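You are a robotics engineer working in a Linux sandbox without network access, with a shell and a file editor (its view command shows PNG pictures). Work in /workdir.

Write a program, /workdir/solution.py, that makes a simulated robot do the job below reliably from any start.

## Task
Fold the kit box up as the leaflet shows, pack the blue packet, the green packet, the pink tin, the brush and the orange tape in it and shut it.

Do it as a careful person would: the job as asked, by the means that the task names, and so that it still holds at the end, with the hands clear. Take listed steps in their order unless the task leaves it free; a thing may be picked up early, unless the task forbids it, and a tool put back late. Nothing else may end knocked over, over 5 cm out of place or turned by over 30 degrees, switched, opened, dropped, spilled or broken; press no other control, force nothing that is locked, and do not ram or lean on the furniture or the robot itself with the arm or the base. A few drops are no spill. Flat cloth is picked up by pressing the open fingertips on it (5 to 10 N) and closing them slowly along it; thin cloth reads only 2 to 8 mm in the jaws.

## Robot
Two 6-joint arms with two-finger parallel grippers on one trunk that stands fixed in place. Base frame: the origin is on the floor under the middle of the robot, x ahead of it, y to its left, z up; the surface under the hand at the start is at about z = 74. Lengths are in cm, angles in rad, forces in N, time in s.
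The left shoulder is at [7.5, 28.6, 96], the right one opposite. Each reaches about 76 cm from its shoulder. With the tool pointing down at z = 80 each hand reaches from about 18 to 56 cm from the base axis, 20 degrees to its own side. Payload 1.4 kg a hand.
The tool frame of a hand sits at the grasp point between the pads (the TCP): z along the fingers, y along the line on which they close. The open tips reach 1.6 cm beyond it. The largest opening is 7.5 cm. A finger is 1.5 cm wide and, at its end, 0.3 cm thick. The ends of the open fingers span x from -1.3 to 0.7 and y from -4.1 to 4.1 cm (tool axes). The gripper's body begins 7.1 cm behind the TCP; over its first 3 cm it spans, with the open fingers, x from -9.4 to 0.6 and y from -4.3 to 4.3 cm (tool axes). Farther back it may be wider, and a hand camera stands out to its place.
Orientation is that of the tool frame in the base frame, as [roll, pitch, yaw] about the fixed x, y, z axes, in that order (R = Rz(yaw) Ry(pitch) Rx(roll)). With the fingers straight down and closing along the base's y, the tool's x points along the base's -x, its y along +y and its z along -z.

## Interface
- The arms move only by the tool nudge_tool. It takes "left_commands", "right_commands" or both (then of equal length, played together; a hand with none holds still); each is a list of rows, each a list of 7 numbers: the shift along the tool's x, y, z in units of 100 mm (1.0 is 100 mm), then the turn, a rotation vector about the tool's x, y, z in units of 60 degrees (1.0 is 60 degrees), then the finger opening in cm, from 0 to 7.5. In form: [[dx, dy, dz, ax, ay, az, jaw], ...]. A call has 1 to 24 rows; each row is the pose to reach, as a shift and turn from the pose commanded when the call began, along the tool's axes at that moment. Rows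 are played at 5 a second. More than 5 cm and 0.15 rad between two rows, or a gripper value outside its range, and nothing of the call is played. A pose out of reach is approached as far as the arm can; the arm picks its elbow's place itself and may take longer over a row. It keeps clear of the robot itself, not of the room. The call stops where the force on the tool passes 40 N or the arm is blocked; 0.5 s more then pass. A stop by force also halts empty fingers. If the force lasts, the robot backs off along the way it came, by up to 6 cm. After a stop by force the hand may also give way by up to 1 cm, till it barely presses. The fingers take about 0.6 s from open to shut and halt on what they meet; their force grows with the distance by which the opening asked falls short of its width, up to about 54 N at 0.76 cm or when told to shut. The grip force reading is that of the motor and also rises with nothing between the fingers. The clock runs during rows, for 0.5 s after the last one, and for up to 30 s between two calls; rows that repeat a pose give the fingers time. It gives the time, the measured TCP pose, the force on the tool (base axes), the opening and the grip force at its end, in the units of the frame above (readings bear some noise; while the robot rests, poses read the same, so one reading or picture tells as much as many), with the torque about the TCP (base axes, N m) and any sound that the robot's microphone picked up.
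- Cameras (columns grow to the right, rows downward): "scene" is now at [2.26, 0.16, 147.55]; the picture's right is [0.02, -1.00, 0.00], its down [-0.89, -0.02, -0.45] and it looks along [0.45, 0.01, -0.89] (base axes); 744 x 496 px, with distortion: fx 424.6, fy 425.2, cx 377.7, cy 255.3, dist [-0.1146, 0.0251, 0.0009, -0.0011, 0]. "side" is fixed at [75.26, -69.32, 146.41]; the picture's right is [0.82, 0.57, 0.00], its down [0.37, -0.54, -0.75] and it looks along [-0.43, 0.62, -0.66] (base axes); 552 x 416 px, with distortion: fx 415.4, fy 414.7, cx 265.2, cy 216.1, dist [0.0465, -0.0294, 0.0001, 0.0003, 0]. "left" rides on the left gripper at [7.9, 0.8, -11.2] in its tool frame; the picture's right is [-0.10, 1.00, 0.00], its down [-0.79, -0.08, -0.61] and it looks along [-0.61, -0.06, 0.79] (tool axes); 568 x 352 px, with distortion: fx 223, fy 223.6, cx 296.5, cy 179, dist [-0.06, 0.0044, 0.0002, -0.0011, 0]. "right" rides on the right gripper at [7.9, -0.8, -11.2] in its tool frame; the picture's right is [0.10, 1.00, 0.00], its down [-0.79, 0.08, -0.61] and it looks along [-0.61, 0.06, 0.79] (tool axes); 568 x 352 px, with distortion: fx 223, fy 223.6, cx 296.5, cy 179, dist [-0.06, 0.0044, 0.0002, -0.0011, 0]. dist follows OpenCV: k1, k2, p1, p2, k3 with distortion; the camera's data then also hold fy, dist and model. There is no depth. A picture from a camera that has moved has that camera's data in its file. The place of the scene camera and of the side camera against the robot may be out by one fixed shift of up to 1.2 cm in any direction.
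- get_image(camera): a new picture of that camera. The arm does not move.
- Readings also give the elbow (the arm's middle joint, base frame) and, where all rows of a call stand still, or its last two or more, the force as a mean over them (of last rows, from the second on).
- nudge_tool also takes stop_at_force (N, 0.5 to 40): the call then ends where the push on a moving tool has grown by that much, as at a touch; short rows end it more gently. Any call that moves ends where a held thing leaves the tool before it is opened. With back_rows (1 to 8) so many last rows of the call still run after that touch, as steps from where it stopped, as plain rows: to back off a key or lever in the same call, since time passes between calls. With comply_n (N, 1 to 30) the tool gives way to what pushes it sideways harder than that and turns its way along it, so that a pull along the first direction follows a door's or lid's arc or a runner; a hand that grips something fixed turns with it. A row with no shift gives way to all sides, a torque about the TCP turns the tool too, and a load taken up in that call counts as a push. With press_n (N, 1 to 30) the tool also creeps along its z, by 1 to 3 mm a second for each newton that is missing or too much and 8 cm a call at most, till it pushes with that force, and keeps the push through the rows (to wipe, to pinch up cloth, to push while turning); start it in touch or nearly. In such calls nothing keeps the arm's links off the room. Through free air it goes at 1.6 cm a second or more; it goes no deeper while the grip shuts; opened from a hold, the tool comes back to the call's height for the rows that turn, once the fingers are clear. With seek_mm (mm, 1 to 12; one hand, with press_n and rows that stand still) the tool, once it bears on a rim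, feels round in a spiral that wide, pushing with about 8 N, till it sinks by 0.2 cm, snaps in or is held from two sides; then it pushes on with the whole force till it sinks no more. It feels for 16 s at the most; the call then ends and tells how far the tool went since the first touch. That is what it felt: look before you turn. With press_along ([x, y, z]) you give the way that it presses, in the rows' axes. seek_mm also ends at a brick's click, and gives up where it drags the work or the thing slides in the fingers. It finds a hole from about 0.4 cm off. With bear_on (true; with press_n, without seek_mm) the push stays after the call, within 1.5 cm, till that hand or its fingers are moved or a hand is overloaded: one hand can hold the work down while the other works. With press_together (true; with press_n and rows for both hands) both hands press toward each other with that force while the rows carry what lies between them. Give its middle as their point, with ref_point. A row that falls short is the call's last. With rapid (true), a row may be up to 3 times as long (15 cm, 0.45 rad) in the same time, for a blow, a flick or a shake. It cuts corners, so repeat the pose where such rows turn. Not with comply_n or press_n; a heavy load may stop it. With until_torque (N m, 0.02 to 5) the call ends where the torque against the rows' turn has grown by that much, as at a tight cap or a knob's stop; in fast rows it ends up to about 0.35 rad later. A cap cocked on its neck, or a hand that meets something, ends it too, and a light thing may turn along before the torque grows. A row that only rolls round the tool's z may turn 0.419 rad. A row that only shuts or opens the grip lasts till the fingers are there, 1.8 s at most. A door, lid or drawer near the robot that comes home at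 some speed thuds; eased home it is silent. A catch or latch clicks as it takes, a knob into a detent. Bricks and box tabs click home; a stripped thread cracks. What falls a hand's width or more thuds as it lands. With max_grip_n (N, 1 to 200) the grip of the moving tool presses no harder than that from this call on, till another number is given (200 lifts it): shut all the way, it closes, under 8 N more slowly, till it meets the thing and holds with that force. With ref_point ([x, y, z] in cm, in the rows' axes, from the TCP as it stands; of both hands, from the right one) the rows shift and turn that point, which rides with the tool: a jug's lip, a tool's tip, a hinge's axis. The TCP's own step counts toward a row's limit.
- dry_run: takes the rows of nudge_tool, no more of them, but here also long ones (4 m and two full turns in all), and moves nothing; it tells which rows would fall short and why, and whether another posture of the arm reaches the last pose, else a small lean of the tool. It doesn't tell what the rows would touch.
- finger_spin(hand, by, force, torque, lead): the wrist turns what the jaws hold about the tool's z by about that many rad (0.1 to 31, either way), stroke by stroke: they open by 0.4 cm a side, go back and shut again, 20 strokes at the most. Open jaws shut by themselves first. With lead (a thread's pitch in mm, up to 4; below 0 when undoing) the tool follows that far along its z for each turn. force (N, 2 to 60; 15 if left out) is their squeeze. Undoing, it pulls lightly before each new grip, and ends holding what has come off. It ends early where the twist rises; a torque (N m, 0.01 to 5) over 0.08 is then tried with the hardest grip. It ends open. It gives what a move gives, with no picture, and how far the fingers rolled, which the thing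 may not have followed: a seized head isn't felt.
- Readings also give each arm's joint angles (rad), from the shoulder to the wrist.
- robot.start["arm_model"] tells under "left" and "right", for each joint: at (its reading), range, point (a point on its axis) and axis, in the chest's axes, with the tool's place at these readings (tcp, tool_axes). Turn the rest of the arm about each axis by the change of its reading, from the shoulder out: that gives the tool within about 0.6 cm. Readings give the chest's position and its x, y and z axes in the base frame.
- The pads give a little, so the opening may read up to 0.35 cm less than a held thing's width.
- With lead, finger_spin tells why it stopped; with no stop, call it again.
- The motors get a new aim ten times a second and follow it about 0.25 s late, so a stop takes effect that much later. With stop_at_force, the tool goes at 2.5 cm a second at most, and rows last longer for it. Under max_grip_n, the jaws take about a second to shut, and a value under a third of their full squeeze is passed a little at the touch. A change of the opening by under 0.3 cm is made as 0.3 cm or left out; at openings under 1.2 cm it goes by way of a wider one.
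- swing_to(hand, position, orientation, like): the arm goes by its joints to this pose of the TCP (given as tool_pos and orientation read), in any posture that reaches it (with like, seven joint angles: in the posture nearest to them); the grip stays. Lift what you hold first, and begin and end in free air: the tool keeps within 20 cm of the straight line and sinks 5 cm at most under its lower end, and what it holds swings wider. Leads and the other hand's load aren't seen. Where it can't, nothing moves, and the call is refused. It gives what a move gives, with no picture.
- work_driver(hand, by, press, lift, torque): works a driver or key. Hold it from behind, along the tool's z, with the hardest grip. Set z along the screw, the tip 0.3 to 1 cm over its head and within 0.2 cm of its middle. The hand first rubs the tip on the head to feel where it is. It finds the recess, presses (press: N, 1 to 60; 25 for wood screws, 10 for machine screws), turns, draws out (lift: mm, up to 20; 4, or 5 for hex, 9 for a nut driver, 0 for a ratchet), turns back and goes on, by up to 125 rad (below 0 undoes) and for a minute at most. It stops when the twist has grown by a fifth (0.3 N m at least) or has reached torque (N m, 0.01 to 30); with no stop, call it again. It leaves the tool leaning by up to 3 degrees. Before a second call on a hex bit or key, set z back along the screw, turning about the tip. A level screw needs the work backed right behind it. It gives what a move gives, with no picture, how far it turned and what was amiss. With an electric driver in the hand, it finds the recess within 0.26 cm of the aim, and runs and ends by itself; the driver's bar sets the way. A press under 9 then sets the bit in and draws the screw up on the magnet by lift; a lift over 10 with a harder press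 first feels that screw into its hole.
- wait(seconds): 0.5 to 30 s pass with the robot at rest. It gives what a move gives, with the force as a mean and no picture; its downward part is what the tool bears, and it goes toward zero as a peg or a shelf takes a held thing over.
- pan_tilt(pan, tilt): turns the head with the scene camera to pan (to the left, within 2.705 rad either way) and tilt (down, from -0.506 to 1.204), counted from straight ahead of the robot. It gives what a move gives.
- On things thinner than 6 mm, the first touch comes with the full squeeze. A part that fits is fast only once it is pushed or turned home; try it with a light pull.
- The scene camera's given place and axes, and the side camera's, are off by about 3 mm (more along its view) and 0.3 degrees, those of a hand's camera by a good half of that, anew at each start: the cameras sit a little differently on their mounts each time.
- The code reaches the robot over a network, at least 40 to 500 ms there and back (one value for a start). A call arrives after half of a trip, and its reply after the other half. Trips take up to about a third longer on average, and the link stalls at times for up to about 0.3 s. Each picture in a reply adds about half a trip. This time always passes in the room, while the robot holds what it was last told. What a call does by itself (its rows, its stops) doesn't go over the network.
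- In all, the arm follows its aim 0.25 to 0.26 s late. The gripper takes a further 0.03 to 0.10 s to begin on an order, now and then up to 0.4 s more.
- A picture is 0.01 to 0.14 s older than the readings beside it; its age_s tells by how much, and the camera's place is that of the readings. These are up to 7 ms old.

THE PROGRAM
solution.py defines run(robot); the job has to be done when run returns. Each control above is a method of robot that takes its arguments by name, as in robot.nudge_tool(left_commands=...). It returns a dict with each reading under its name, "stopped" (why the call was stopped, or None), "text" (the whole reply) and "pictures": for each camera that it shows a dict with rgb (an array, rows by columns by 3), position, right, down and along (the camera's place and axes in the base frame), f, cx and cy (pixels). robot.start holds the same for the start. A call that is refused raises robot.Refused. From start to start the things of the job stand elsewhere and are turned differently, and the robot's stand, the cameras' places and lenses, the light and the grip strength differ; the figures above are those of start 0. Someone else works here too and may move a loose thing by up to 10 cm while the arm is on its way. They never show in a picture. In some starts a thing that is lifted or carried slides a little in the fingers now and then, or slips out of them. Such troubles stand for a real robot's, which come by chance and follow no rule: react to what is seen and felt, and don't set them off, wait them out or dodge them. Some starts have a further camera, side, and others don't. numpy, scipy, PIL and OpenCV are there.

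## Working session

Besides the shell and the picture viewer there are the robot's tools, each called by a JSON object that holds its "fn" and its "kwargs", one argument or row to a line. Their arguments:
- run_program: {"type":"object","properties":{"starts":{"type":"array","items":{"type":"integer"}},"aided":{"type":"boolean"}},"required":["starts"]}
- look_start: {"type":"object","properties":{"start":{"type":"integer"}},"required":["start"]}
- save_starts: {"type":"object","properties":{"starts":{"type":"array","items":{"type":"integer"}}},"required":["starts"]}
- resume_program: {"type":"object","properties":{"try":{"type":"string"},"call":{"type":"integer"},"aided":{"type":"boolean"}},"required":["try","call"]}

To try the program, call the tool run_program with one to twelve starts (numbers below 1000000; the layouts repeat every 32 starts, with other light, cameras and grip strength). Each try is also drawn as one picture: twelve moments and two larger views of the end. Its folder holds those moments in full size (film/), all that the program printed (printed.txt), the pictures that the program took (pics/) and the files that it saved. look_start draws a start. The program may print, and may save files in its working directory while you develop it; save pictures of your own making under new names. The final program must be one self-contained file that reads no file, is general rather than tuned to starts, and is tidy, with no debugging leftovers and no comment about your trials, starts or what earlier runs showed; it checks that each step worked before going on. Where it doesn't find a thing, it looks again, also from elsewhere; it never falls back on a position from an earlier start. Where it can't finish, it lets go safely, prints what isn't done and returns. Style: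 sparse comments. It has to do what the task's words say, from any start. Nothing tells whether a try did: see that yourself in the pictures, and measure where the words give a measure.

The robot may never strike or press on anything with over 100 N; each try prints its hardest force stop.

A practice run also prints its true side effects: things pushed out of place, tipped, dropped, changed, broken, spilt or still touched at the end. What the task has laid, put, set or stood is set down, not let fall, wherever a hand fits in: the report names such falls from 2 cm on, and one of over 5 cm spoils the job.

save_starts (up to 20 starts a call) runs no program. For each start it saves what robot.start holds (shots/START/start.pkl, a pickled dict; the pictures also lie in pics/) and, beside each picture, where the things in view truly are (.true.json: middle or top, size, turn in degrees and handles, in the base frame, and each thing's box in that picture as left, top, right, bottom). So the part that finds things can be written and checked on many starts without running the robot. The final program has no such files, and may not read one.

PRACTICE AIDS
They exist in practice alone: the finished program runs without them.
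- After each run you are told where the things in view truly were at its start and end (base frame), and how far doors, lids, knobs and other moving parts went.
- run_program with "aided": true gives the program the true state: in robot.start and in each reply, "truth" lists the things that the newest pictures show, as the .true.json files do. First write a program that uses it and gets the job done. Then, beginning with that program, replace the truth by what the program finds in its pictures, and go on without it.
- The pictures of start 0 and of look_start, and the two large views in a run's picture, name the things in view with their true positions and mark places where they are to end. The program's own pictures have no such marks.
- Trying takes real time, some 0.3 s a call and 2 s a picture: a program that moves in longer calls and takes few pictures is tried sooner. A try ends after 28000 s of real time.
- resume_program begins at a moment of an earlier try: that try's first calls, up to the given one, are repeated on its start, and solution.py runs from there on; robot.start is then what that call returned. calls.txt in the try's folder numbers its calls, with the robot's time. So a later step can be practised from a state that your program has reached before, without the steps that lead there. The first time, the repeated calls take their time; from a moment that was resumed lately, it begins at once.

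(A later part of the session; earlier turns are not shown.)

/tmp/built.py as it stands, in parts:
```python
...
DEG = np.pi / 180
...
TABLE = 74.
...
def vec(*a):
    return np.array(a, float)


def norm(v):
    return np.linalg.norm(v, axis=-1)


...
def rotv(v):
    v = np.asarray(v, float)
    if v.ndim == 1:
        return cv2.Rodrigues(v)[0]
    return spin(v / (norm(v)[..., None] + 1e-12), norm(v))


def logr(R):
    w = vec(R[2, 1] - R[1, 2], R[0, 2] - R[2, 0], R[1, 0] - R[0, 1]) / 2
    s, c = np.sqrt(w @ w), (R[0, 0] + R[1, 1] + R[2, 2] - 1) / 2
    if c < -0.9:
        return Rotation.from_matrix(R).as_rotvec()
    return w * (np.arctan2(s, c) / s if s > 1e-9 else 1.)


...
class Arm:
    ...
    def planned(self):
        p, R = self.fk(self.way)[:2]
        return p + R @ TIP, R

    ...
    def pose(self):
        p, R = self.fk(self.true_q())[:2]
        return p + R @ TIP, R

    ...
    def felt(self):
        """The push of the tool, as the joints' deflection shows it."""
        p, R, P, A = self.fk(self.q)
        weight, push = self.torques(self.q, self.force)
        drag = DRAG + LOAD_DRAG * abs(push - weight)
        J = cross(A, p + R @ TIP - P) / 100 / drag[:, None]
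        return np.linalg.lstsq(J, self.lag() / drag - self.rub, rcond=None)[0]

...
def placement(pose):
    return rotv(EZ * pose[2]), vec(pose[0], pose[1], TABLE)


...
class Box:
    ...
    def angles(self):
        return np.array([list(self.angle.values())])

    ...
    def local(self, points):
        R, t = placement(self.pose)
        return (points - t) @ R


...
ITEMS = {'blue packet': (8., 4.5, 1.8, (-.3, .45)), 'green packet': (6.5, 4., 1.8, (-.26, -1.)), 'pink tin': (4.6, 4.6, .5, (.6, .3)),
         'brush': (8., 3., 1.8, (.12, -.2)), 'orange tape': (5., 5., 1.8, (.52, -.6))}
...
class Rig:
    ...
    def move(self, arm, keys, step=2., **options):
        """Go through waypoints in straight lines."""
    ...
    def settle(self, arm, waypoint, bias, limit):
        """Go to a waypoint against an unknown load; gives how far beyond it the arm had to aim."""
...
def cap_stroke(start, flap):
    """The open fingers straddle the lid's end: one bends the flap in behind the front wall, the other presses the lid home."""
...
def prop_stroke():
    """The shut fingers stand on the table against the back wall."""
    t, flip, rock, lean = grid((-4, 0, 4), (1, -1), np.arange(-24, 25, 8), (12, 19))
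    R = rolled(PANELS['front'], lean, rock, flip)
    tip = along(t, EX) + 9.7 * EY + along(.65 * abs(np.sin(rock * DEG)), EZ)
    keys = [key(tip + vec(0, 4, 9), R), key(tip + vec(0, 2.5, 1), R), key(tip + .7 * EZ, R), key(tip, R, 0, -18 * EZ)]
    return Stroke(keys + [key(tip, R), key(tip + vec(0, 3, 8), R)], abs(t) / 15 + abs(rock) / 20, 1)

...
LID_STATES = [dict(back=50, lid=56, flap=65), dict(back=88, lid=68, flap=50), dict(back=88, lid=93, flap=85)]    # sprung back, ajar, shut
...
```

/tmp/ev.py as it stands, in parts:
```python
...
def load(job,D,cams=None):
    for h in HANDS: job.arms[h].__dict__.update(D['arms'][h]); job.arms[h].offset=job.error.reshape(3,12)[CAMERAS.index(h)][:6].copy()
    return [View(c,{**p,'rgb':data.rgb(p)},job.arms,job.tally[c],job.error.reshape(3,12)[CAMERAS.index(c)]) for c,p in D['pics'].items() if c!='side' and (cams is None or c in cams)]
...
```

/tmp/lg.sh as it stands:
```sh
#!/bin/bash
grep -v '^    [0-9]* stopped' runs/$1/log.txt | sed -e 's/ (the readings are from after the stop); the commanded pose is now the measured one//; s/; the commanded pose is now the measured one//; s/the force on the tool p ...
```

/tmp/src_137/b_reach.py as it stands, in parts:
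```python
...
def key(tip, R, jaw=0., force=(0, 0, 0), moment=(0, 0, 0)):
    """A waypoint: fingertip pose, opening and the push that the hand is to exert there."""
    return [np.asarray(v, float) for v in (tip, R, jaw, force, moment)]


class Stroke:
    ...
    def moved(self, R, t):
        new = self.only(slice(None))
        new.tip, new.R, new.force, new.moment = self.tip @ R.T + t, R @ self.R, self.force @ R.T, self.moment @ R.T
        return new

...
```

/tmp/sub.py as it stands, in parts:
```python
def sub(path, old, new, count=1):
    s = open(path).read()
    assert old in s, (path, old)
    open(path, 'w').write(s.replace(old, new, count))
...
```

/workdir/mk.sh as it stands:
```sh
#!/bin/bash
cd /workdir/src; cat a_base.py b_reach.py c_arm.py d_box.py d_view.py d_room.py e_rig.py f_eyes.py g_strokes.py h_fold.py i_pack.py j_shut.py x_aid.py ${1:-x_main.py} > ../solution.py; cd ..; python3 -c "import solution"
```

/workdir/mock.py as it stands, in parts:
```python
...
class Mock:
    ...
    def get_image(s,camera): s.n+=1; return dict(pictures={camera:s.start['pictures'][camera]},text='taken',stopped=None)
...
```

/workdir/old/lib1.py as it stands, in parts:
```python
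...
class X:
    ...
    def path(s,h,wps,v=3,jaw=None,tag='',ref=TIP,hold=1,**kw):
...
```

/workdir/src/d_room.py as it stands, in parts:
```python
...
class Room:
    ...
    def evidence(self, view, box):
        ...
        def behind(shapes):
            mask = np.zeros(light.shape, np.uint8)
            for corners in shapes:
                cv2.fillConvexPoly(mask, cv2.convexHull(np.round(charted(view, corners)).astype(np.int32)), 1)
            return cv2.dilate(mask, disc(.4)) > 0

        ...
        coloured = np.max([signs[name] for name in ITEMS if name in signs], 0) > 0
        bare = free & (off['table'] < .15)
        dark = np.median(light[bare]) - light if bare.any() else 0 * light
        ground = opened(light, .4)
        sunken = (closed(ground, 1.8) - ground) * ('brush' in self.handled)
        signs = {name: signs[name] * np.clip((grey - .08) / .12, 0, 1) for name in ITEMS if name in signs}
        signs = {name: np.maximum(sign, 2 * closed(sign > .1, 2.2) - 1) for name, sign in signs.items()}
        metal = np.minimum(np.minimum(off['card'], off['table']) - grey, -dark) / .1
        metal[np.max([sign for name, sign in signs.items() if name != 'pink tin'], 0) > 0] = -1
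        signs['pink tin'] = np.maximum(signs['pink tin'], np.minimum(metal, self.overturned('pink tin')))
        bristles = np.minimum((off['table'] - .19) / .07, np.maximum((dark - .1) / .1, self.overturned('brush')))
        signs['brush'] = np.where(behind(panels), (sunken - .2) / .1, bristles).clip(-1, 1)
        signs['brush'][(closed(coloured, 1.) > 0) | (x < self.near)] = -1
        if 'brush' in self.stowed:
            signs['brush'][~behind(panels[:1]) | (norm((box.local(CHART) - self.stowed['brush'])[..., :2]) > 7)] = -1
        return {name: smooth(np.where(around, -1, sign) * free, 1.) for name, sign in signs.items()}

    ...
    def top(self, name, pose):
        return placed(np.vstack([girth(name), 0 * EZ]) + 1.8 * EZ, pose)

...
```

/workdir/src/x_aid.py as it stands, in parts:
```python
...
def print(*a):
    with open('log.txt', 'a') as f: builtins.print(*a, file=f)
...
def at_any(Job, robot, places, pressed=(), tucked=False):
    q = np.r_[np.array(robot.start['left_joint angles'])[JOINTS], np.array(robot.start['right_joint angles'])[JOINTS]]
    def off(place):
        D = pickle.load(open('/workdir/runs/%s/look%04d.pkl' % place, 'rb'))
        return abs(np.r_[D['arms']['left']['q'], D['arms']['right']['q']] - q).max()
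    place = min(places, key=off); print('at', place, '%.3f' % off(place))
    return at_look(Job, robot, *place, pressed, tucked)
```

View /workdir/v/a.png

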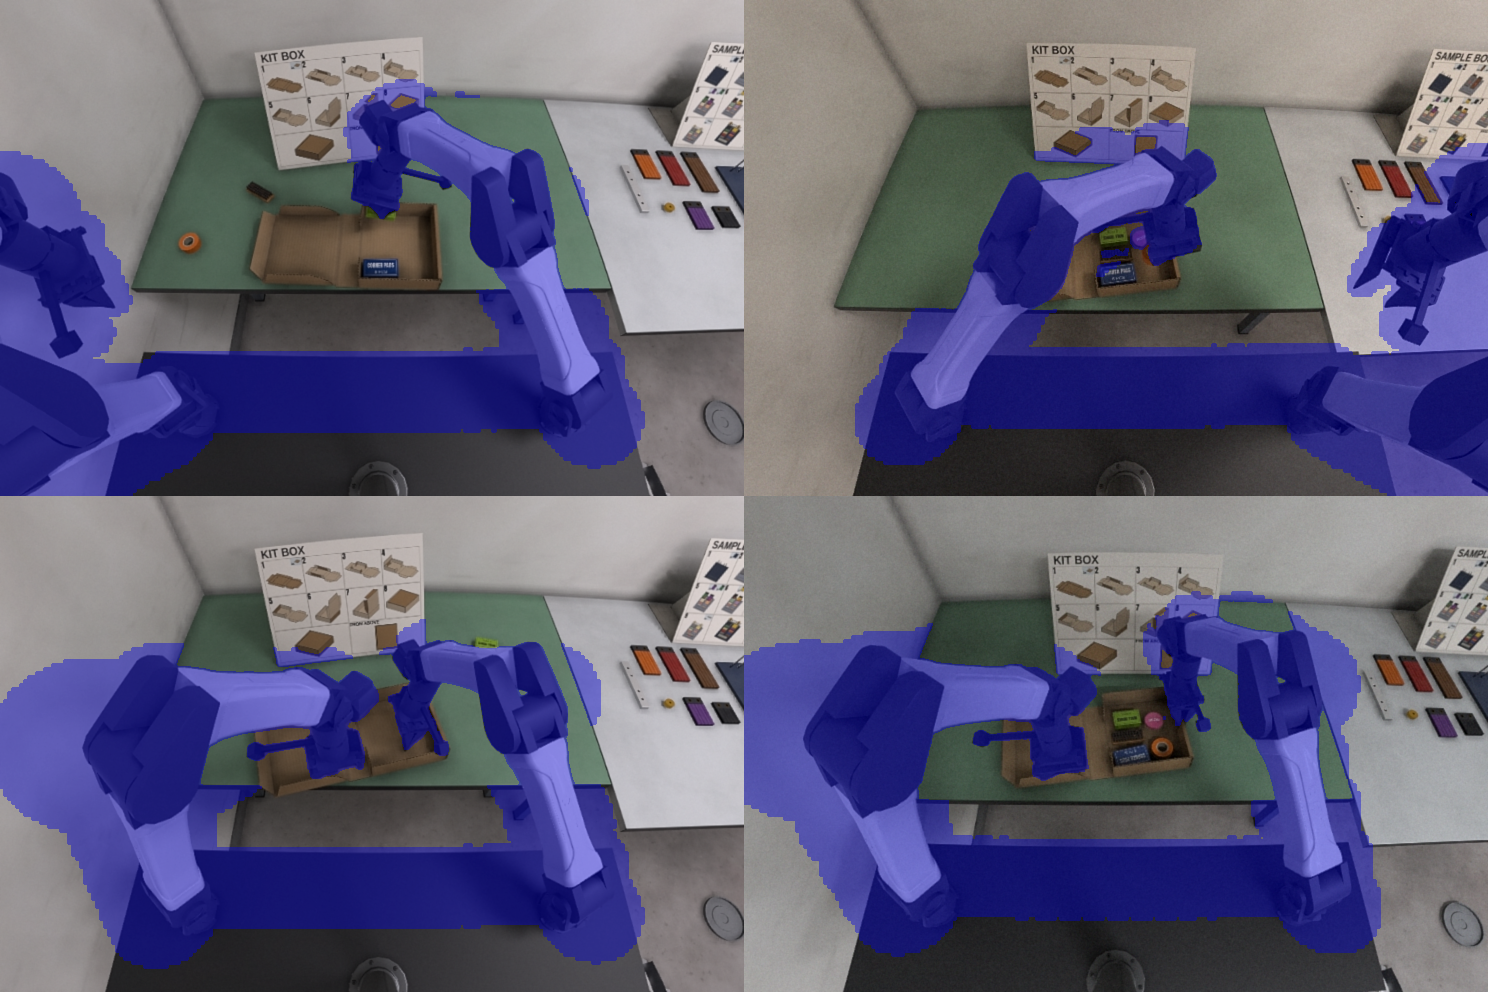

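```bash
cd /workdir; python3 - <<'E'
import sys; sys.path.append('/tmp')
from sub import *
R='/workdir/src/d_room.py'
sub(R,'''        metal[np.max([sign for name, sign in signs.items() if name != 'pink tin'], 0) > 0] = -1
''','''        metal[behind([self.top(name, pose) for name, pose in self.items.items() if name != 'pink tin'])] = -1
''')
E
python3 /tmp/h3.py | tail -9 | cut -c1-250; sed -n 699,730p runs/137_start103/calls.txt | tr '\n' ';'; grep -E "^(70[0-9]|71[0-9]|72[0-9]) " runs/137_start103/forces.txt | tr -s ' ' | cut -c1-200; for r in 137_start99 137_start126 137_start127 137_start110 137_start100 134_start91 134_start97 134_start90; do echo $r; /tmp/lg.sh $r 130 | grep -E " (took|cap) " | cut -d' ' -f3-; done
```

```text
True
{} {'blue packet': array([38.46,  2.71, -4.72]), 'green packet': array([48.43,  3.67, -1.59]), 'orange tape': array([37.04, 57.58,  2.48]), 'brush': array([64.8 , 46.95, -0.83])}
{'blue packet': array([ 52., -12.,  80.]), 'green packet': array([ 52., -12.,  80.]), 'pink tin': array([ 52., -12.,  80.]), 'brush': array([ 52., -12.,  80.]), 'orange tape': array([ 52., -12.,  80.])} {'blue packet': array([38.47,  2.69,  1.57]), '
137_start95 52
134_start91 724 left brush [34.87 12.74] [45.2, -2.4, 75.2] [-8.67 20.38]
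134_start91 38
137_start112 45
137_start99 32
699 1664.2 s get_image;700 1668.5 s nudge_tool;701 1671.1 s nudge_tool;702 1673.1 s nudge_tool;703 1676.6 s nudge_tool;704 1677.0 s get_image;705 1677.8 s get_image;706 1683.6 s nudge_tool;707 1685.4 s nudge_tool;708 1687.0 s nudge_tool;709 1688.4 s nudge_tool;710 1689.8 s nudge_tool;711 1691.3 s nudge_tool;712 1692.7 s nudge_tool;713 1694.1 s nudge_tool;714 1695.5 s nudge_tool;715 1697.0 s nudge_tool;716 1698.5 s nudge_tool;717 1700.0 s nudge_tool;718 1701.5 s nudge_tool;719 1703.0 s nudge_tool;720 1704.6 s nudge_tool;721 1705.9 s nudge_tool;722 1707.3 s nudge_tool;723 1708.7 s nudge_tool;724 1713.2 s nudge_tool;725 1715.2 s nudge_tool;726 1718.3 s nudge_tool;727 1722.8 s nudge_tool;728 1727.1 s nudge_tool;729 1727.5 s get_image;730 1732.2 s nudge_tool;706 l plan [ 0. 0. -18.] read [ 0. 0.2 18.1] felt [ 0.6 -0.3 -16.7] q [0.4 1. 1.2 0.8 1.4 0.5] tip [46.9 8.3 73.4] z [ 0. -0.2 -1. ] w 0.0 
137_start99
took r m0.9 | [43 -2 7.] bac 92/90 lid 61/62
cap l m2.9 3 [0.8 -0.1 0.5] [-6.4 11.2] [-6.4 11.1] | [43 -1 7.] bac 92/85 lid 61/68 fla 55/80
cap l m2.9 4 [1.3 -1 0.2] [-5.7 10.3] [-5.9 10.2] | [43 -1 7.] fla 55/97
cap l m2.9 5 [-0.2 -3 -0.8] [-4.4 9.5] [-5.1 9.3] | [43 -1 7.] fla 55/126
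cap l m2.9 6 [1.2 -3 -1 ] [-5.3 7.8] [-5.5 7.8] | [43 -1 7.] [0.5 0 -0 ] bac 92/89 lid 61/71 fla 55/122
cap l m2.9 7 [1.1 -2.8 -0.6] [-5.9 6.4] [-6 6.6] | [43 -1 7.] [0.3 0.1 -0 ] lid 61/79 fla 55/116
137_start126
took r m1.2 | [45 -4 10.] [0.4 0.3 -0.2] lid 64/64 be+ 88/90 be- 88/90
cap l m3.1 3 [0.5 -0.1 0.7] [-6.3 11.4] [-6.4 11.3] | [45 -3 10.] [0.4 0.7 -0.2] bac 89/85 lid 64/68 fla 55/75
cap l m3.1 4 [1.1 -1 0.5] [-5.7 10.4] [-5.8 10.3] | [45 -3 10.] [0.4 0.7 -0.2] fla 55/94
cap l m3.1 5 [1.2 -2.9 -0.7] [-4.8 9.5] [-5.1 9.4] | [45 -3 10.] [0.3 0.7 -0.2] fla 55/116
cap l m3.1 6 [1.2 -2.9 -0.7] [-5.6 8.1] [-5.5 7.9] | [45 -3 10.] [0.3 0.7 -0.2] bac 89/89 lid 64/72
cap l m3.1 7 [1 -2.3 -0.7] [-6.1 6.5] [-6 6.7] | [45 -3 10.] [0.4 0.6 -0.2] bac 89/86 lid 64/82 fla 55/105
137_start127
took r m2.5 | [43 -6 11.] [-0.4 0.2 -0.3] lid 65/63 fla 53/60
cap l m3.0 3 [0.5 -0.2 0.5] [-6.3 11.4] [-6.5 11.4] | [43 -5 11.] [-0.3 0.4 -0.3] bac 88/85 lid 65/69 fla 53/73
cap l m3.0 4 [0.9 -1.1 0.3] [-5.7 10.4] [-5.9 10.3] | [43 -5 11.] [-0.3 0.3 -1.3] fla 53/91
cap l m3.0 5 [1.1 -3 -0.9] [-4.5 9.6] [-5.1 9.4] | [43 -5 11.] [-0.3 0.3 -0.3] fla 53/118
cap l m3.0 6 [1.1 -3 -0.9] [-5.6 7.8] [-5.5 7.9] | [43 -5 11.] [-0.3 0.3 -0.3] bac 88/90 lid 65/73
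cap l m3.0 7 [1.3 -2.5 -0.5] [-6 6.7] [-6 6.7] | [43 -5 11.] [-0.3 0.1 -0.3] bac 88/86 lid 65/82 fla 53/103
137_start110
took r m0.6 | [44 -5 4.] [-1 0.5 0.2] lid 65/65 be- 88/90
cap l m3.1 3 [0.7 -0.2 0.6] [-6.4 11.2] [-6.4 11.3] | [44 -4 4.] [-1 0.6 0.2] bac 91/86 lid 65/70 fla 54/75
cap l m3.1 4 [1.2 -1 0.3] [-5.8 10.4] [-5.9 10.3] | [44 -4 4.] [-1 0.6 0.2] fla 54/93
cap l m3.1 5 [0.9 -3 -0.8] [-4.6 9.6] [-5.1 9.4] | [44 -4 4.] [-1 0.6 0.2] fla 54/121
cap l m3.1 6 [0.9 -3 -0.8] [-5.5 7.9] [-5.5 7.9] | [44 -4 4.] [-1 0.6 0.2] bac 91/90 lid 65/73
cap l m3.1 7 [0.6 -2.4 -0.5] [-6.1 6.5] [-6 6.7] | [44 -4 4.] [-0.9 0.5 0.2] bac 91/87 lid 65/83 fla 54/105
137_start100
took l m1.3 | [48 5 168.] [0.5 0.1 -0.4] lid 66/64
cap r m3.2 3 [0.2 -0.1 0.5] [-6.4 11.3] [-6.4 11.4] | [48 4 168.] [0.4 -0.2 -0.4] lid 66/67 fla 54/79
cap r m3.2 4 [1 1 0.6] [-5.8 10.5] [-5.9 10.4] | [48 4 168.] [0.4 -0.2 -0.4] fla 54/99
cap r m3.2 5 [1.8 3 -0.8] [-4.2 9.6] [-5.1 9.5] | [48 4 168.] [0.4 -0.2 -0.4] fla 54/129
cap r m3.2 6 [1.8 3 -0.8] [-4.9 7.9] [-5.5 8 ] | [48 4 168.] [0.4 -0.3 -0.4] lid 66/73
cap r m3.2 7 [1.8 3 -0.8] [-5.8 6.6] [-6 6.8] | [48 4 168.] [0.4 -0.9 -0.4] lid 66/79
134_start91
took r m1.6 | [46 -6 8.] [0.2 0.7 -0.6] lid 63/63 be+ 88/90
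cap l m3.2 3 [1 -0.5 0.6] [-6.4 11.4] [-6.4 11.3] | [46 -6 8.] [0.2 0.9 -0.6] bac 89/85 lid 63/68 fla 55/75
cap l m3.2 4 [1.2 -1.3 0.4] [-5.7 10.5] [-5.8 10.3] | [46 -6 8.] [0.2 0.9 -0.6] fla 55/93
cap l m3.2 5 [1.1 -2.6 -0.5] [-5 9.8] [-5.1 9.4] | [46 -6 8.] [0.2 0.8 -0.6] fla 55/108
cap l m3.2 6 [1.1 -2.6 -0.3] [-5.5 8 ] [-5.5 7.9] | [46 -6 8.] [0.2 0.7 0.4] lid 63/77
cap l m3.2 7 [1.1 -2.3 0 ] [-6.2 6.6] [-6 6.7] | [46 -6 8.] [0.2 0.7 0.4] lid 63/82 fla 55/100
134_start97
took r m1.1 | [46 -11 3.] [0.4 -0.2 -0.9] lid 66/64 fla 44/58
took r m1.4 | [46 -15 3.] [0.3 -0.3 -0.3] bac 86/90 lid 70/66 fla 43/59
cap l m2.3 3 [0.3 -0.3 0.6] [-6.2 11.3] [-6.4 11.2] | [46 -15 3.] [0.4 -0.4 -0.3] bac 86/85 lid 70/72 fla 43/71
cap l m2.3 4 [0.5 -1.4 0.2] [-5.7 10.3] [-5.8 10.2] | [46 -15 3.] [0.3 -0.7 -1.3] fla 43/83
cap l m2.3 5 [0.5 -1.9 0.3] [-5.3 9.4] [-5.1 9.3] | [46 -15 3.] [0.3 -0.8 -1.3] lid 70/76 fla 43/94
cap l m2.3 6 [0.5 -1.9 -0.1] [-5.6 8.1] [-5.5 7.8] | [46 -15 3.] [0.3 -0.8 -1.3] lid 70/81
cap l m2.3 7 [0.3 -2 -0.8] [-5.9 7.3] [-6 6.6] | [46 -15 3.] [0.3 -0.8 -1.3] lid 70/83
134_start90
took r m2.3 | [45 -8 9.] [-1 0.4 -0.8] lid 66/63 fla 52/60
cap l m2.9 3 [0.2 -0.4 0.3] [-6.3 11.4] [-6.5 11.3] | [45 -8 9.] [-1.1 0.5 -0.8] bac 88/85 lid 66/70 fla 52/72
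cap l m2.9 4 [0.7 -1.5 0.3] [-5.8 10.3] [-5.9 10.3] | [45 -8 9.] [-1.1 0.5 -0.8] fla 52/89
cap l m2.9 5 [0.9 -2 -0.1] [-5.1 9.5] [-5.1 9.4] | [45 -8 9.] [-1.1 0.5 -0.8] lid 66/74 fla 52/108
cap l m2.9 6 [0.9 -2 -0.1] [-5.5 8.1] [-5.5 7.9] | [45 -8 9.] [-1 0.4 -0.8] lid 66/79
cap l m2.9 7 [1 -1.8 -0.3] [-5.9 6.6] [-6 6.7] | [45 -8 9.] [-1 0.4 -0.8] lid 66/84
```

```bash
cd /workdir; cat > /tmp/r2.py <<'E'

class Trial(Dev, Job):
    def say(self, what, arm, k):
        T = self.robot.angles(); b = Box(self.robot.pose()); tip, R = arm.pose(); fs = sorted([b.local(tip + s * arm.width / 2 * R[:, 1])[1:] for s in (1, -1)], key=lambda p: p[0])
        print(self.robot.n, what, 'b%.0f l%.0f f%.0f' % (T['back'], T['lid'], T['flap']), 'box', self.robot.pose() / vec(1, 1, DEG), 'plan', self.box.local(k[0])[1:], 'at', b.local(tip)[1:], 'fingers', *fs, 'felt', arm.felt())


def run(robot):
    job = at_any(Trial, robot, [('137_start103', 705)], [], True)
    job.rivals = LID_STATES
    try:
        D = pickle.load(open('/workdir/runs/137_start103/look0699.pkl', 'rb'))['fit'][1]
        start, flap, v = D['back'] + D['lid'] - 88, D['flap'], placement(job.box.pose)[0][:, 1]
        arm, other = job.arms['right'], job.arms['left']
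        def match(S, k, a):
            S = S.moved(*placement(job.box.pose)); return (norm(S.tip[:, k] - a.planned()[0]) + 30 * norm(norm(S.R[:, k] - a.planned()[1])) + 3 * abs(S.jaw[:, k] - a.jaw)).argmin(), S
        j, S = match(prop_stroke(), 0, other); propping = S.keys(j)
        i, S = match(cap_stroke(start, flap), 2, arm); print('jaw', arm.jaw, 'z', job.box.local(arm.pose()[1][:, 2] + vec(*job.box.pose[:2], TABLE)), 'x', job.box.local(arm.pose()[1][:, 0] + vec(*job.box.pose[:2], TABLE)), {n[:4]: Box(job.robot.pose()).local(vec(*job.robot.T[n]['centre'])) for n in ITEMS})
        job.move(other, propping[:4], step=1.); print('prop', job.box.local(other.pose()[0]), Box(job.robot.pose()).local(other.pose()[0]))
        job.box.pose[:2] += (job.box.local(other.pose()[0])[1] - 9.7) * v[:2]
        keys, bias = cap_stroke(start, flap).moved(*placement(job.box.pose)).keys(i), np.zeros(3)
        for i in range(3, 8):
            bias = job.settle(arm, keys[i], bias, vec(3, 3, 1)); job.say('%d %s' % (i, bias), arm, keys[i])
            job.robot.get_image(camera='side') if 'side' in robot.start['pictures'] and i > 5 else 0
        last = key(keys[7][0] + bias, *keys[7][1:])
        for i in range(8, 12):
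            for t in (.34, .67, 1):
                k = key(last[0] + (keys[i][0] - last[0]) * t, last[1] @ rotv(logr(last[1].T @ keys[i][1]) * t), keys[i][2], last[3] + (keys[i][3] - last[3]) * t, last[4] + (keys[i][4] - last[4]) * t)
                job.move(arm, [k], step=1.); job.say('%.1f' % (i - 1 + t), arm, k)
                if i == 8: job.robot.get_image(camera='left'); job.robot.get_image(camera='scene')
            last = keys[i]
        job.move(other, propping[4:]); job.say('end', arm, k)
    except Exception:
        import traceback; print(traceback.format_exc()[-300:])
E
./mk.sh /tmp/r2.py; grep -n "^def key" -A4 src/b_reach.py
```

```text
102:def key(tip, R, jaw=0., force=(0, 0, 0), moment=(0, 0, 0)):
103-    """A waypoint: fingertip pose, opening and the push that the hand is to exert there."""
104-    return [np.asarray(v, float) for v in (tip, R, jaw, force, moment)]
105-
106-
```

{"fn": "resume_program", "kwargs": {
  "try": "137_start103",
  "call": 705,
  "aided": true
}}

```text
start 103: the program ran to its end; ended at 1736 s after 38 calls; force stops 1, the hardest at 40 N; side effects: none; picture: runs/140_start103/film.png
truly, at the start (base frame, cm): kit box middle [50.3, -6.7, 74.1], turned 18.0 degrees; blue packet middle [41.4, -34.5, 74.9], turned 156.0 degrees; kit box inside top [50.3, -6.6, 74.3], turned 18.0 degrees; green packet middle [66.1, -29.0, 74.9], turned 42.0 degrees; pink tin middle [67.9, -40.1, 74.8], turned 129.0 degrees; brush middle [48.4, 43.9, 74.9], turned -131.0 degrees; orange tape middle [65.0, 32.8, 74.9], turned 135.0 degrees; kit box lid flap middle [40.0, 25.3, 74.1], turned to 0.0 degrees (shut 90.0, open 0.0); kit box left lid wing middle [32.0, 11.8, 74.1], turned to 0.0 degrees (shut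 90.0, open 0.0); kit box lid middle [43.3, 15.1, 74.1], turned to -0.0 degrees (shut 90.0, open 0.0); kit box left front ear middle [41.8, -21.8, 74.1], turned to -0.0 degrees (shut 90.0, open 0.0); kit box right lid wing middle [54.3, 19.0, 74.1], turned to 0.0 degrees (shut 90.0, open 0.0); clamp bar middle [65.0, -74.0, 74.5], turned 0.0 degrees
truly, at the end (base frame, cm): kit box middle [48.0, -2.7, 74.1], turned 3.0 degrees; blue packet middle [42.2, 0.7, 75.2], turned -86.0 degrees; kit box inside top [48.0, -2.5, 74.3], turned 3.0 degrees; green packet middle [52.0, 2.1, 75.2], turned 95.0 degrees; pink tin middle [51.5, -5.2, 75.1], turned -110.0 degrees; brush middle [47.4, 0.4, 75.2], turned 93.0 degrees; orange tape middle [43.8, -6.4, 75.2], turned 56.0 degrees; kit box back wall middle [47.5, 6.5, 76.7], turned to 87.7 degrees (shut 90.0, open 0.0); kit box wall top middle [48.6, -11.5, 79.3], turned to 83.3 degrees (shut 90.0, open 0.0); kit box left back ear middle [40.2, 5.7, 76.7], turned to 89.7 degrees (shut 90.0, open 0.0); kit box right back ear middle [54.8, 6.6, 76.7], turned to 89.5 degrees (shut 90.0, open 0.0); kit box lid middle [48.0, -2.0, 78.9], turned to 94.5 degrees (shut 90.0, open 0.0); kit box inner wall middle [48.5, -11.2, 76.8], turned to 95.8 degrees (shut 90.0, open 0.0); kit box lid flap middle [48.5, -10.7, 76.5], turned to 85.3 degrees (shut 90.0, open 0.0); kit box front wall middle [48.6, -11.9, 76.7], turned to 89.5 degrees (shut 90.0, open 0.0); kit box left front ear middle [41.3, -12.0, 76.7], turned to 89.6 degrees (shut 90.0, open 0.0)
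truly, parts that move: kit box lid flap turns from 90 (shut) to 0 (open) degrees: 0 at the start, 0 to 123 on the way, 85.3 at the end; kit box left lid wing turns from 90 (shut) to 0 (open) degrees: 0 at the start, 0 to 172 on the way, 89.5 at the end; kit box lid turns from 90 (shut) to 0 (open) degrees: -0 at the start, -0.9 to 94.5 on the way, 94.5 at the end; kit box left front ear turns from 90 (shut) to 0 (open) degrees: -0 at the start, -22.4 to 168.4 on the way, 89.6 at the end; kit box right lid wing turns from 90 (shut) to 0 (open) degrees: 0 at the start, 0 to 172 on the way, 94.3 at the end; kit box left side turns from 90 (shut) to 0 (open) degrees: 0 at the start, 0 to 147.3 on the way, 89 at the end; kit box inner wall turns from 90 (shut) to 0 (open) degrees: -0 at the start, -0 to 122.7 on the way, 95.8 at the end; kit box back wall turns from 90 (shut) to 0 (open) degrees: -0 at the start, -2 to 90.5 on the way, 87.7 at the end
```

```bash
cd /workdir; cat $(ls -d runs/1*_start103 | tail -1)/log.txt | tr -s ' ' | cut -c1-250 | tail -40
```

```text
at ('137_start103', 705) 0.008
jaw 4.4 z [ 0.3 0.2 -1. ] x [-1. 0. -0.3] {'blue': array([-5.6, 3.8, 1.2]), 'gree': array([4.3, 4.5, 1.2]), 'pink': array([ 3.4, -2.7, 1.1]), 'brus': array([-0.3, 3.1, 1.2]), 'oran': array([-4.4, -3.3, 1.2])}
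prop [-0.2 10. -0.6] [-0.3 11.1 -0.6]
710 3 [1.6 0.1 1. ] b85 l70 f76 box [48.2 -2.8 5. ] plan [-6.4 11.4] at [-5. 11.3] fingers [-7.1 10.6] [-2.9 12. ] felt [0.8 1. 0.6]
714 4 [ 1.3 -1.6 0.8] b85 l70 f98 box [48.3 -2.8 5. ] plan [-5.8 10.4] at [-4.3 10.5] fingers [-6.3 9.6] [-2.3 11.4] felt [ 0.3 1. -0.3]
718 5 [ 1.1 -2.8 -0.8] b85 l74 f112 box [48.3 -2.8 5. ] plan [-5.1 9.5] at [-3.6 9.5] fingers [-5.6 8.5] [-1.7 10.4] felt [ 0.1 2.3 -0.8]
720 6 [ 1. -2.6 -0.6] b86 l79 f110 box [48.2 -2.7 5. ] plan [-5.5 8. ] at [-4.3 7.8] fingers [-6.2 6.7] [-2.5 9. ] felt [-0.4 1.7 -0.4]
724 7 [ 0.9 -1.7 0.2] b87 l84 f102 box [48.1 -2.6 4. ] plan [-6. 6.8] at [-5. 6.6] fingers [-6.8 5.3] [-3.2 7.9] felt [-0.7 1.4 0.8]
725 7.3 b87 l86 f96 box [48. -2.6 4. ] plan [-7.4 6.8] at [-5.1 6.3] fingers [-7. 5.3] [-3.2 7.4] felt [-0.2 1.1 -1.2]
728 7.7 b87 l88 f93 box [48. -2.6 4. ] plan [-7.1 6.7] at [-5.2 6.1] fingers [-7.2 5.4] [-3.1 6.9] felt [-0.5 -0.4 -2.1]
731 8.0 b87 l90 f91 box [48. -2.7 4. ] plan [-6.7 6.5] at [-5.1 5.9] fingers [-7.2 5.4] [-3. 6.4] felt [-0.7 -1.8 -3.6]
734 8.3 b87 l92 f88 box [48. -2.7 4. ] plan [-6.8 6.3] at [-5.1 5.7] fingers [-7.3 5.4] [-3. 5.9] felt [-0.7 -1.9 -6.7]
735 8.7 b87 l94 f85 box [48. -2.7 3. ] plan [-6.8 6. ] at [-5. 5.3] fingers [-7.2 5.2] [-2.8 5.3] felt [-0.9 -2.4 -8.7]
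736 9.0 b87 l94 f85 box [48. -2.7 3. ] plan [-6.9 5.7] at [-5. 5.5] fingers [-7.2 5.6] [-2.8 5.4] felt [ -0.3 -2.5 -13.9]
737 9.3 b87 l94 f85 box [48. -2.7 3. ] plan [-6.9 5.7] at [-5. 5.5] fingers [-7.2 5.6] [-2.8 5.3] felt [-0.1 -2. -8.8]
738 9.7 b87 l94 f85 box [48. -2.7 3. ] plan [-6.9 5.7] at [-5. 5.5] fingers [-7.1 5.6] [-2.8 5.3] felt [ 0.1 -1.5 -4.4]
739 10.0 b87 l94 f85 box [48. -2.7 3. ] plan [-6.9 5.7] at [-5.2 5.6] fingers [-7.4 5.8] [-3. 5.4] felt [ 0.2 -0.6 -0.8]
740 10.3 b87 l94 f85 box [48. -2.7 3. ] plan [-6.9 8.1] at [-5.4 7.9] fingers [-7.6 8.1] [-3.3 7.7] felt [ 0.2 -0.3 0.5]
741 10.7 b87 l94 f85 box [48. -2.7 3. ] plan [-6.9 10.4] at [-5.4 10.2] fingers [-7.6 10.4] [-3.2 10. ] felt [ 0.2 -0.3 0.4]
742 11.0 b87 l94 f85 box [48. -2.7 3. ] plan [-6.9 12.7] at [-5.5 12.5] fingers [-7.7 12.7] [-3.3 12.3] felt [ 0.5 -0.2 -0.7]
743 end b87 l94 f85 box [48. -2.7 3. ] plan [-6.9 12.7] at [-5.5 12.5] fingers [-7.6 12.7] [-3.3 12.3] felt [ 0.5 -0.2 -0.8]
```

```bash
cd /workdir; ls; wc -l src/*; cat mkfinal.sh; ./mkfinal.sh; python3 /tmp/lint.py; diff <(cat /tmp/final_A.py) solution.py | head -300
```

```text
an10.py
an9.py
box.py
cam.py
ck
data.py
fit0.py
mk.sh
mkfinal.sh
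mock.py
mont.py
old
pics
runs
shots
solution.py
src
start0
v
    91 src/a_base.py
   134 src/b_reach.py
   129 src/c_arm.py
    93 src/d_box.py
   189 src/d_room.py
   175 src/d_view.py
   239 src/e_rig.py
   226 src/f_eyes.py
   330 src/g_strokes.py
   399 src/h_fold.py
   194 src/i_pack.py
   122 src/j_shut.py
   121 src/x_aid.py
    39 src/x_eyes.py
    19 src/x_main.py
    17 src/z_run.py
  2517 total
#!/bin/bash
cd /workdir/src; cat a_base.py b_reach.py c_arm.py d_box.py d_view.py d_room.py e_rig.py f_eyes.py g_strokes.py h_fold.py i_pack.py j_shut.py z_run.py | grep -v '^ *self\.log(' > ../solution.py; cd ..; python3 -c "import solution"
spot unused {'k'}
seat unused {'rocking'}
long lines []
comments:
   # x, y, z, radius, share of the jaw's opening in y
   STIFF = vec(80, 80, 80, 10, 10, 10)                      # N m / rad
   FLEX = vec(.04, .04, .03, .42, .35, .35) * DEG           # rad / N m, beyond the encoders
   BLOCKED = .165                                           # rad; a big joint that lags more counts as blocked
   # Box frame: u across, v from the front wall toward the lid, z up from the table.
   TONES = np.array([(0, 0), (.17, -.27), (-.24, -.15)])    # grey, card, table, as log(red / green), log(blue / green)
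   # length, width, height of the coloured part, tone
   SHEET, SLOPE = (42.5, 31.5), 75 * DEG                    # the leaflet on its stand
   FIXED, WIDE = .1, 35.                                    # degrees of doubt about a crease that cannot move, or after a mishap
   CREASE = 35.                                             # N cm that a long crease resists with
   # With its sloping edge toward the crease, the finger comes up against the side early.
   pose -= (pose - was) @ ray / 2 * ray              # along its ray the hand's camera is no surer than the head's
   LID_STATES = [dict(back=50, lid=56, flap=65), dict(back=88, lid=68, flap=50), dict(back=88, lid=93, flap=85)]    # sprung back, ajar, shut
524c524,525
<                 balls.append(np.pad(np.linspace(joints[:-1], joints[1:], 5).reshape(-1, 3), ((0, 0), (0, 1)), constant_values=7.))
---
>                 links = np.vstack([*np.linspace(joints[:-1], joints[1:], 5), joints[-4:-1] + 5 * EZ])
>                 balls.append(np.pad(links, ((0, 0), (0, 1)), constant_values=7.))
671c672
<         self.leaflet, self.items, self.handled, self.stowed = None, {}, set(), {}
---
>         self.leaflet, self.items, self.handled, self.stowed = None, {}, {}, {}
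697a699,704
>     def overturned(self, name):
>         """A chart of where an item that has left the hand may lie with its plain underside up."""
>         if name not in self.handled or name in self.stowed:
>             return -1
>         return np.where((norm((CHART - self.handled[name])[..., :2]) < 20) & (self.rim_gap(CHART) > 1), .7, -1)
> 
727c734,738
<         signs['brush'] = np.where(behind(panels), (sunken - .2) / .1, np.minimum((off['table'] - .19) / .07, (dark - .1) / .1)).clip(-1, 1)
---
>         metal = np.minimum(np.minimum(off['card'], off['table']) - grey, -dark) / .1
>         metal[behind([self.top(name, pose) for name, pose in self.items.items() if name != 'pink tin'])] = -1
>         signs['pink tin'] = np.maximum(signs['pink tin'], np.minimum(metal, self.overturned('pink tin')))
>         bristles = np.minimum((off['table'] - .19) / .07, np.maximum((dark - .1) / .1, self.overturned('brush')))
>         signs['brush'] = np.where(behind(panels), (sunken - .2) / .1, bristles).clip(-1, 1)
773c784
<         (x, y), (ahead, aside) = points.T[:2], ((points - t) @ R).T[:2]
---
>         (x, y, _), (ahead, aside, _) = np.moveaxis(points, -1, 0), np.moveaxis((points - t) @ R, -1, 0)
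2038c2049,2050
<         if name not in self.contents():
---
>         """Whether an item lies in the box, clear of the flap. One that fell in is set down anew, if that can be done."""
>         if name not in self.contents() or name not in self.room.stowed and len(self.failures) < 3:
2103a2116,2122
>     def topple(self, arm, tip, R, height):
>         """Lay over an item that has come to stand on its edge."""
>         jaw, top = arm.width + 1.2, vec(*tip[:2], TABLE + .7 * height)
>         aside = top + np.copysign(3.5, R[0, 1]) * R[:, 1]
>         self.grip(arm, jaw)
>         self.move(arm, [key(top, R, jaw), key(aside, R, jaw), key(aside + 5 * EZ, R, jaw)], step=1.)
> 
2110a2130,2131
>             if 1 < held < 2.6:
>                 self.topple(arm, *keys[3][:2], width)
2112d2132
<         self.room.handled.add(name)
2152c2172,2175
<                 self.carry(name, pick, rock)
---
>                 try:
>                     self.carry(name, pick, rock)
>                 finally:
>                     self.room.handled[name] = pick.arm.pose()[0]
```

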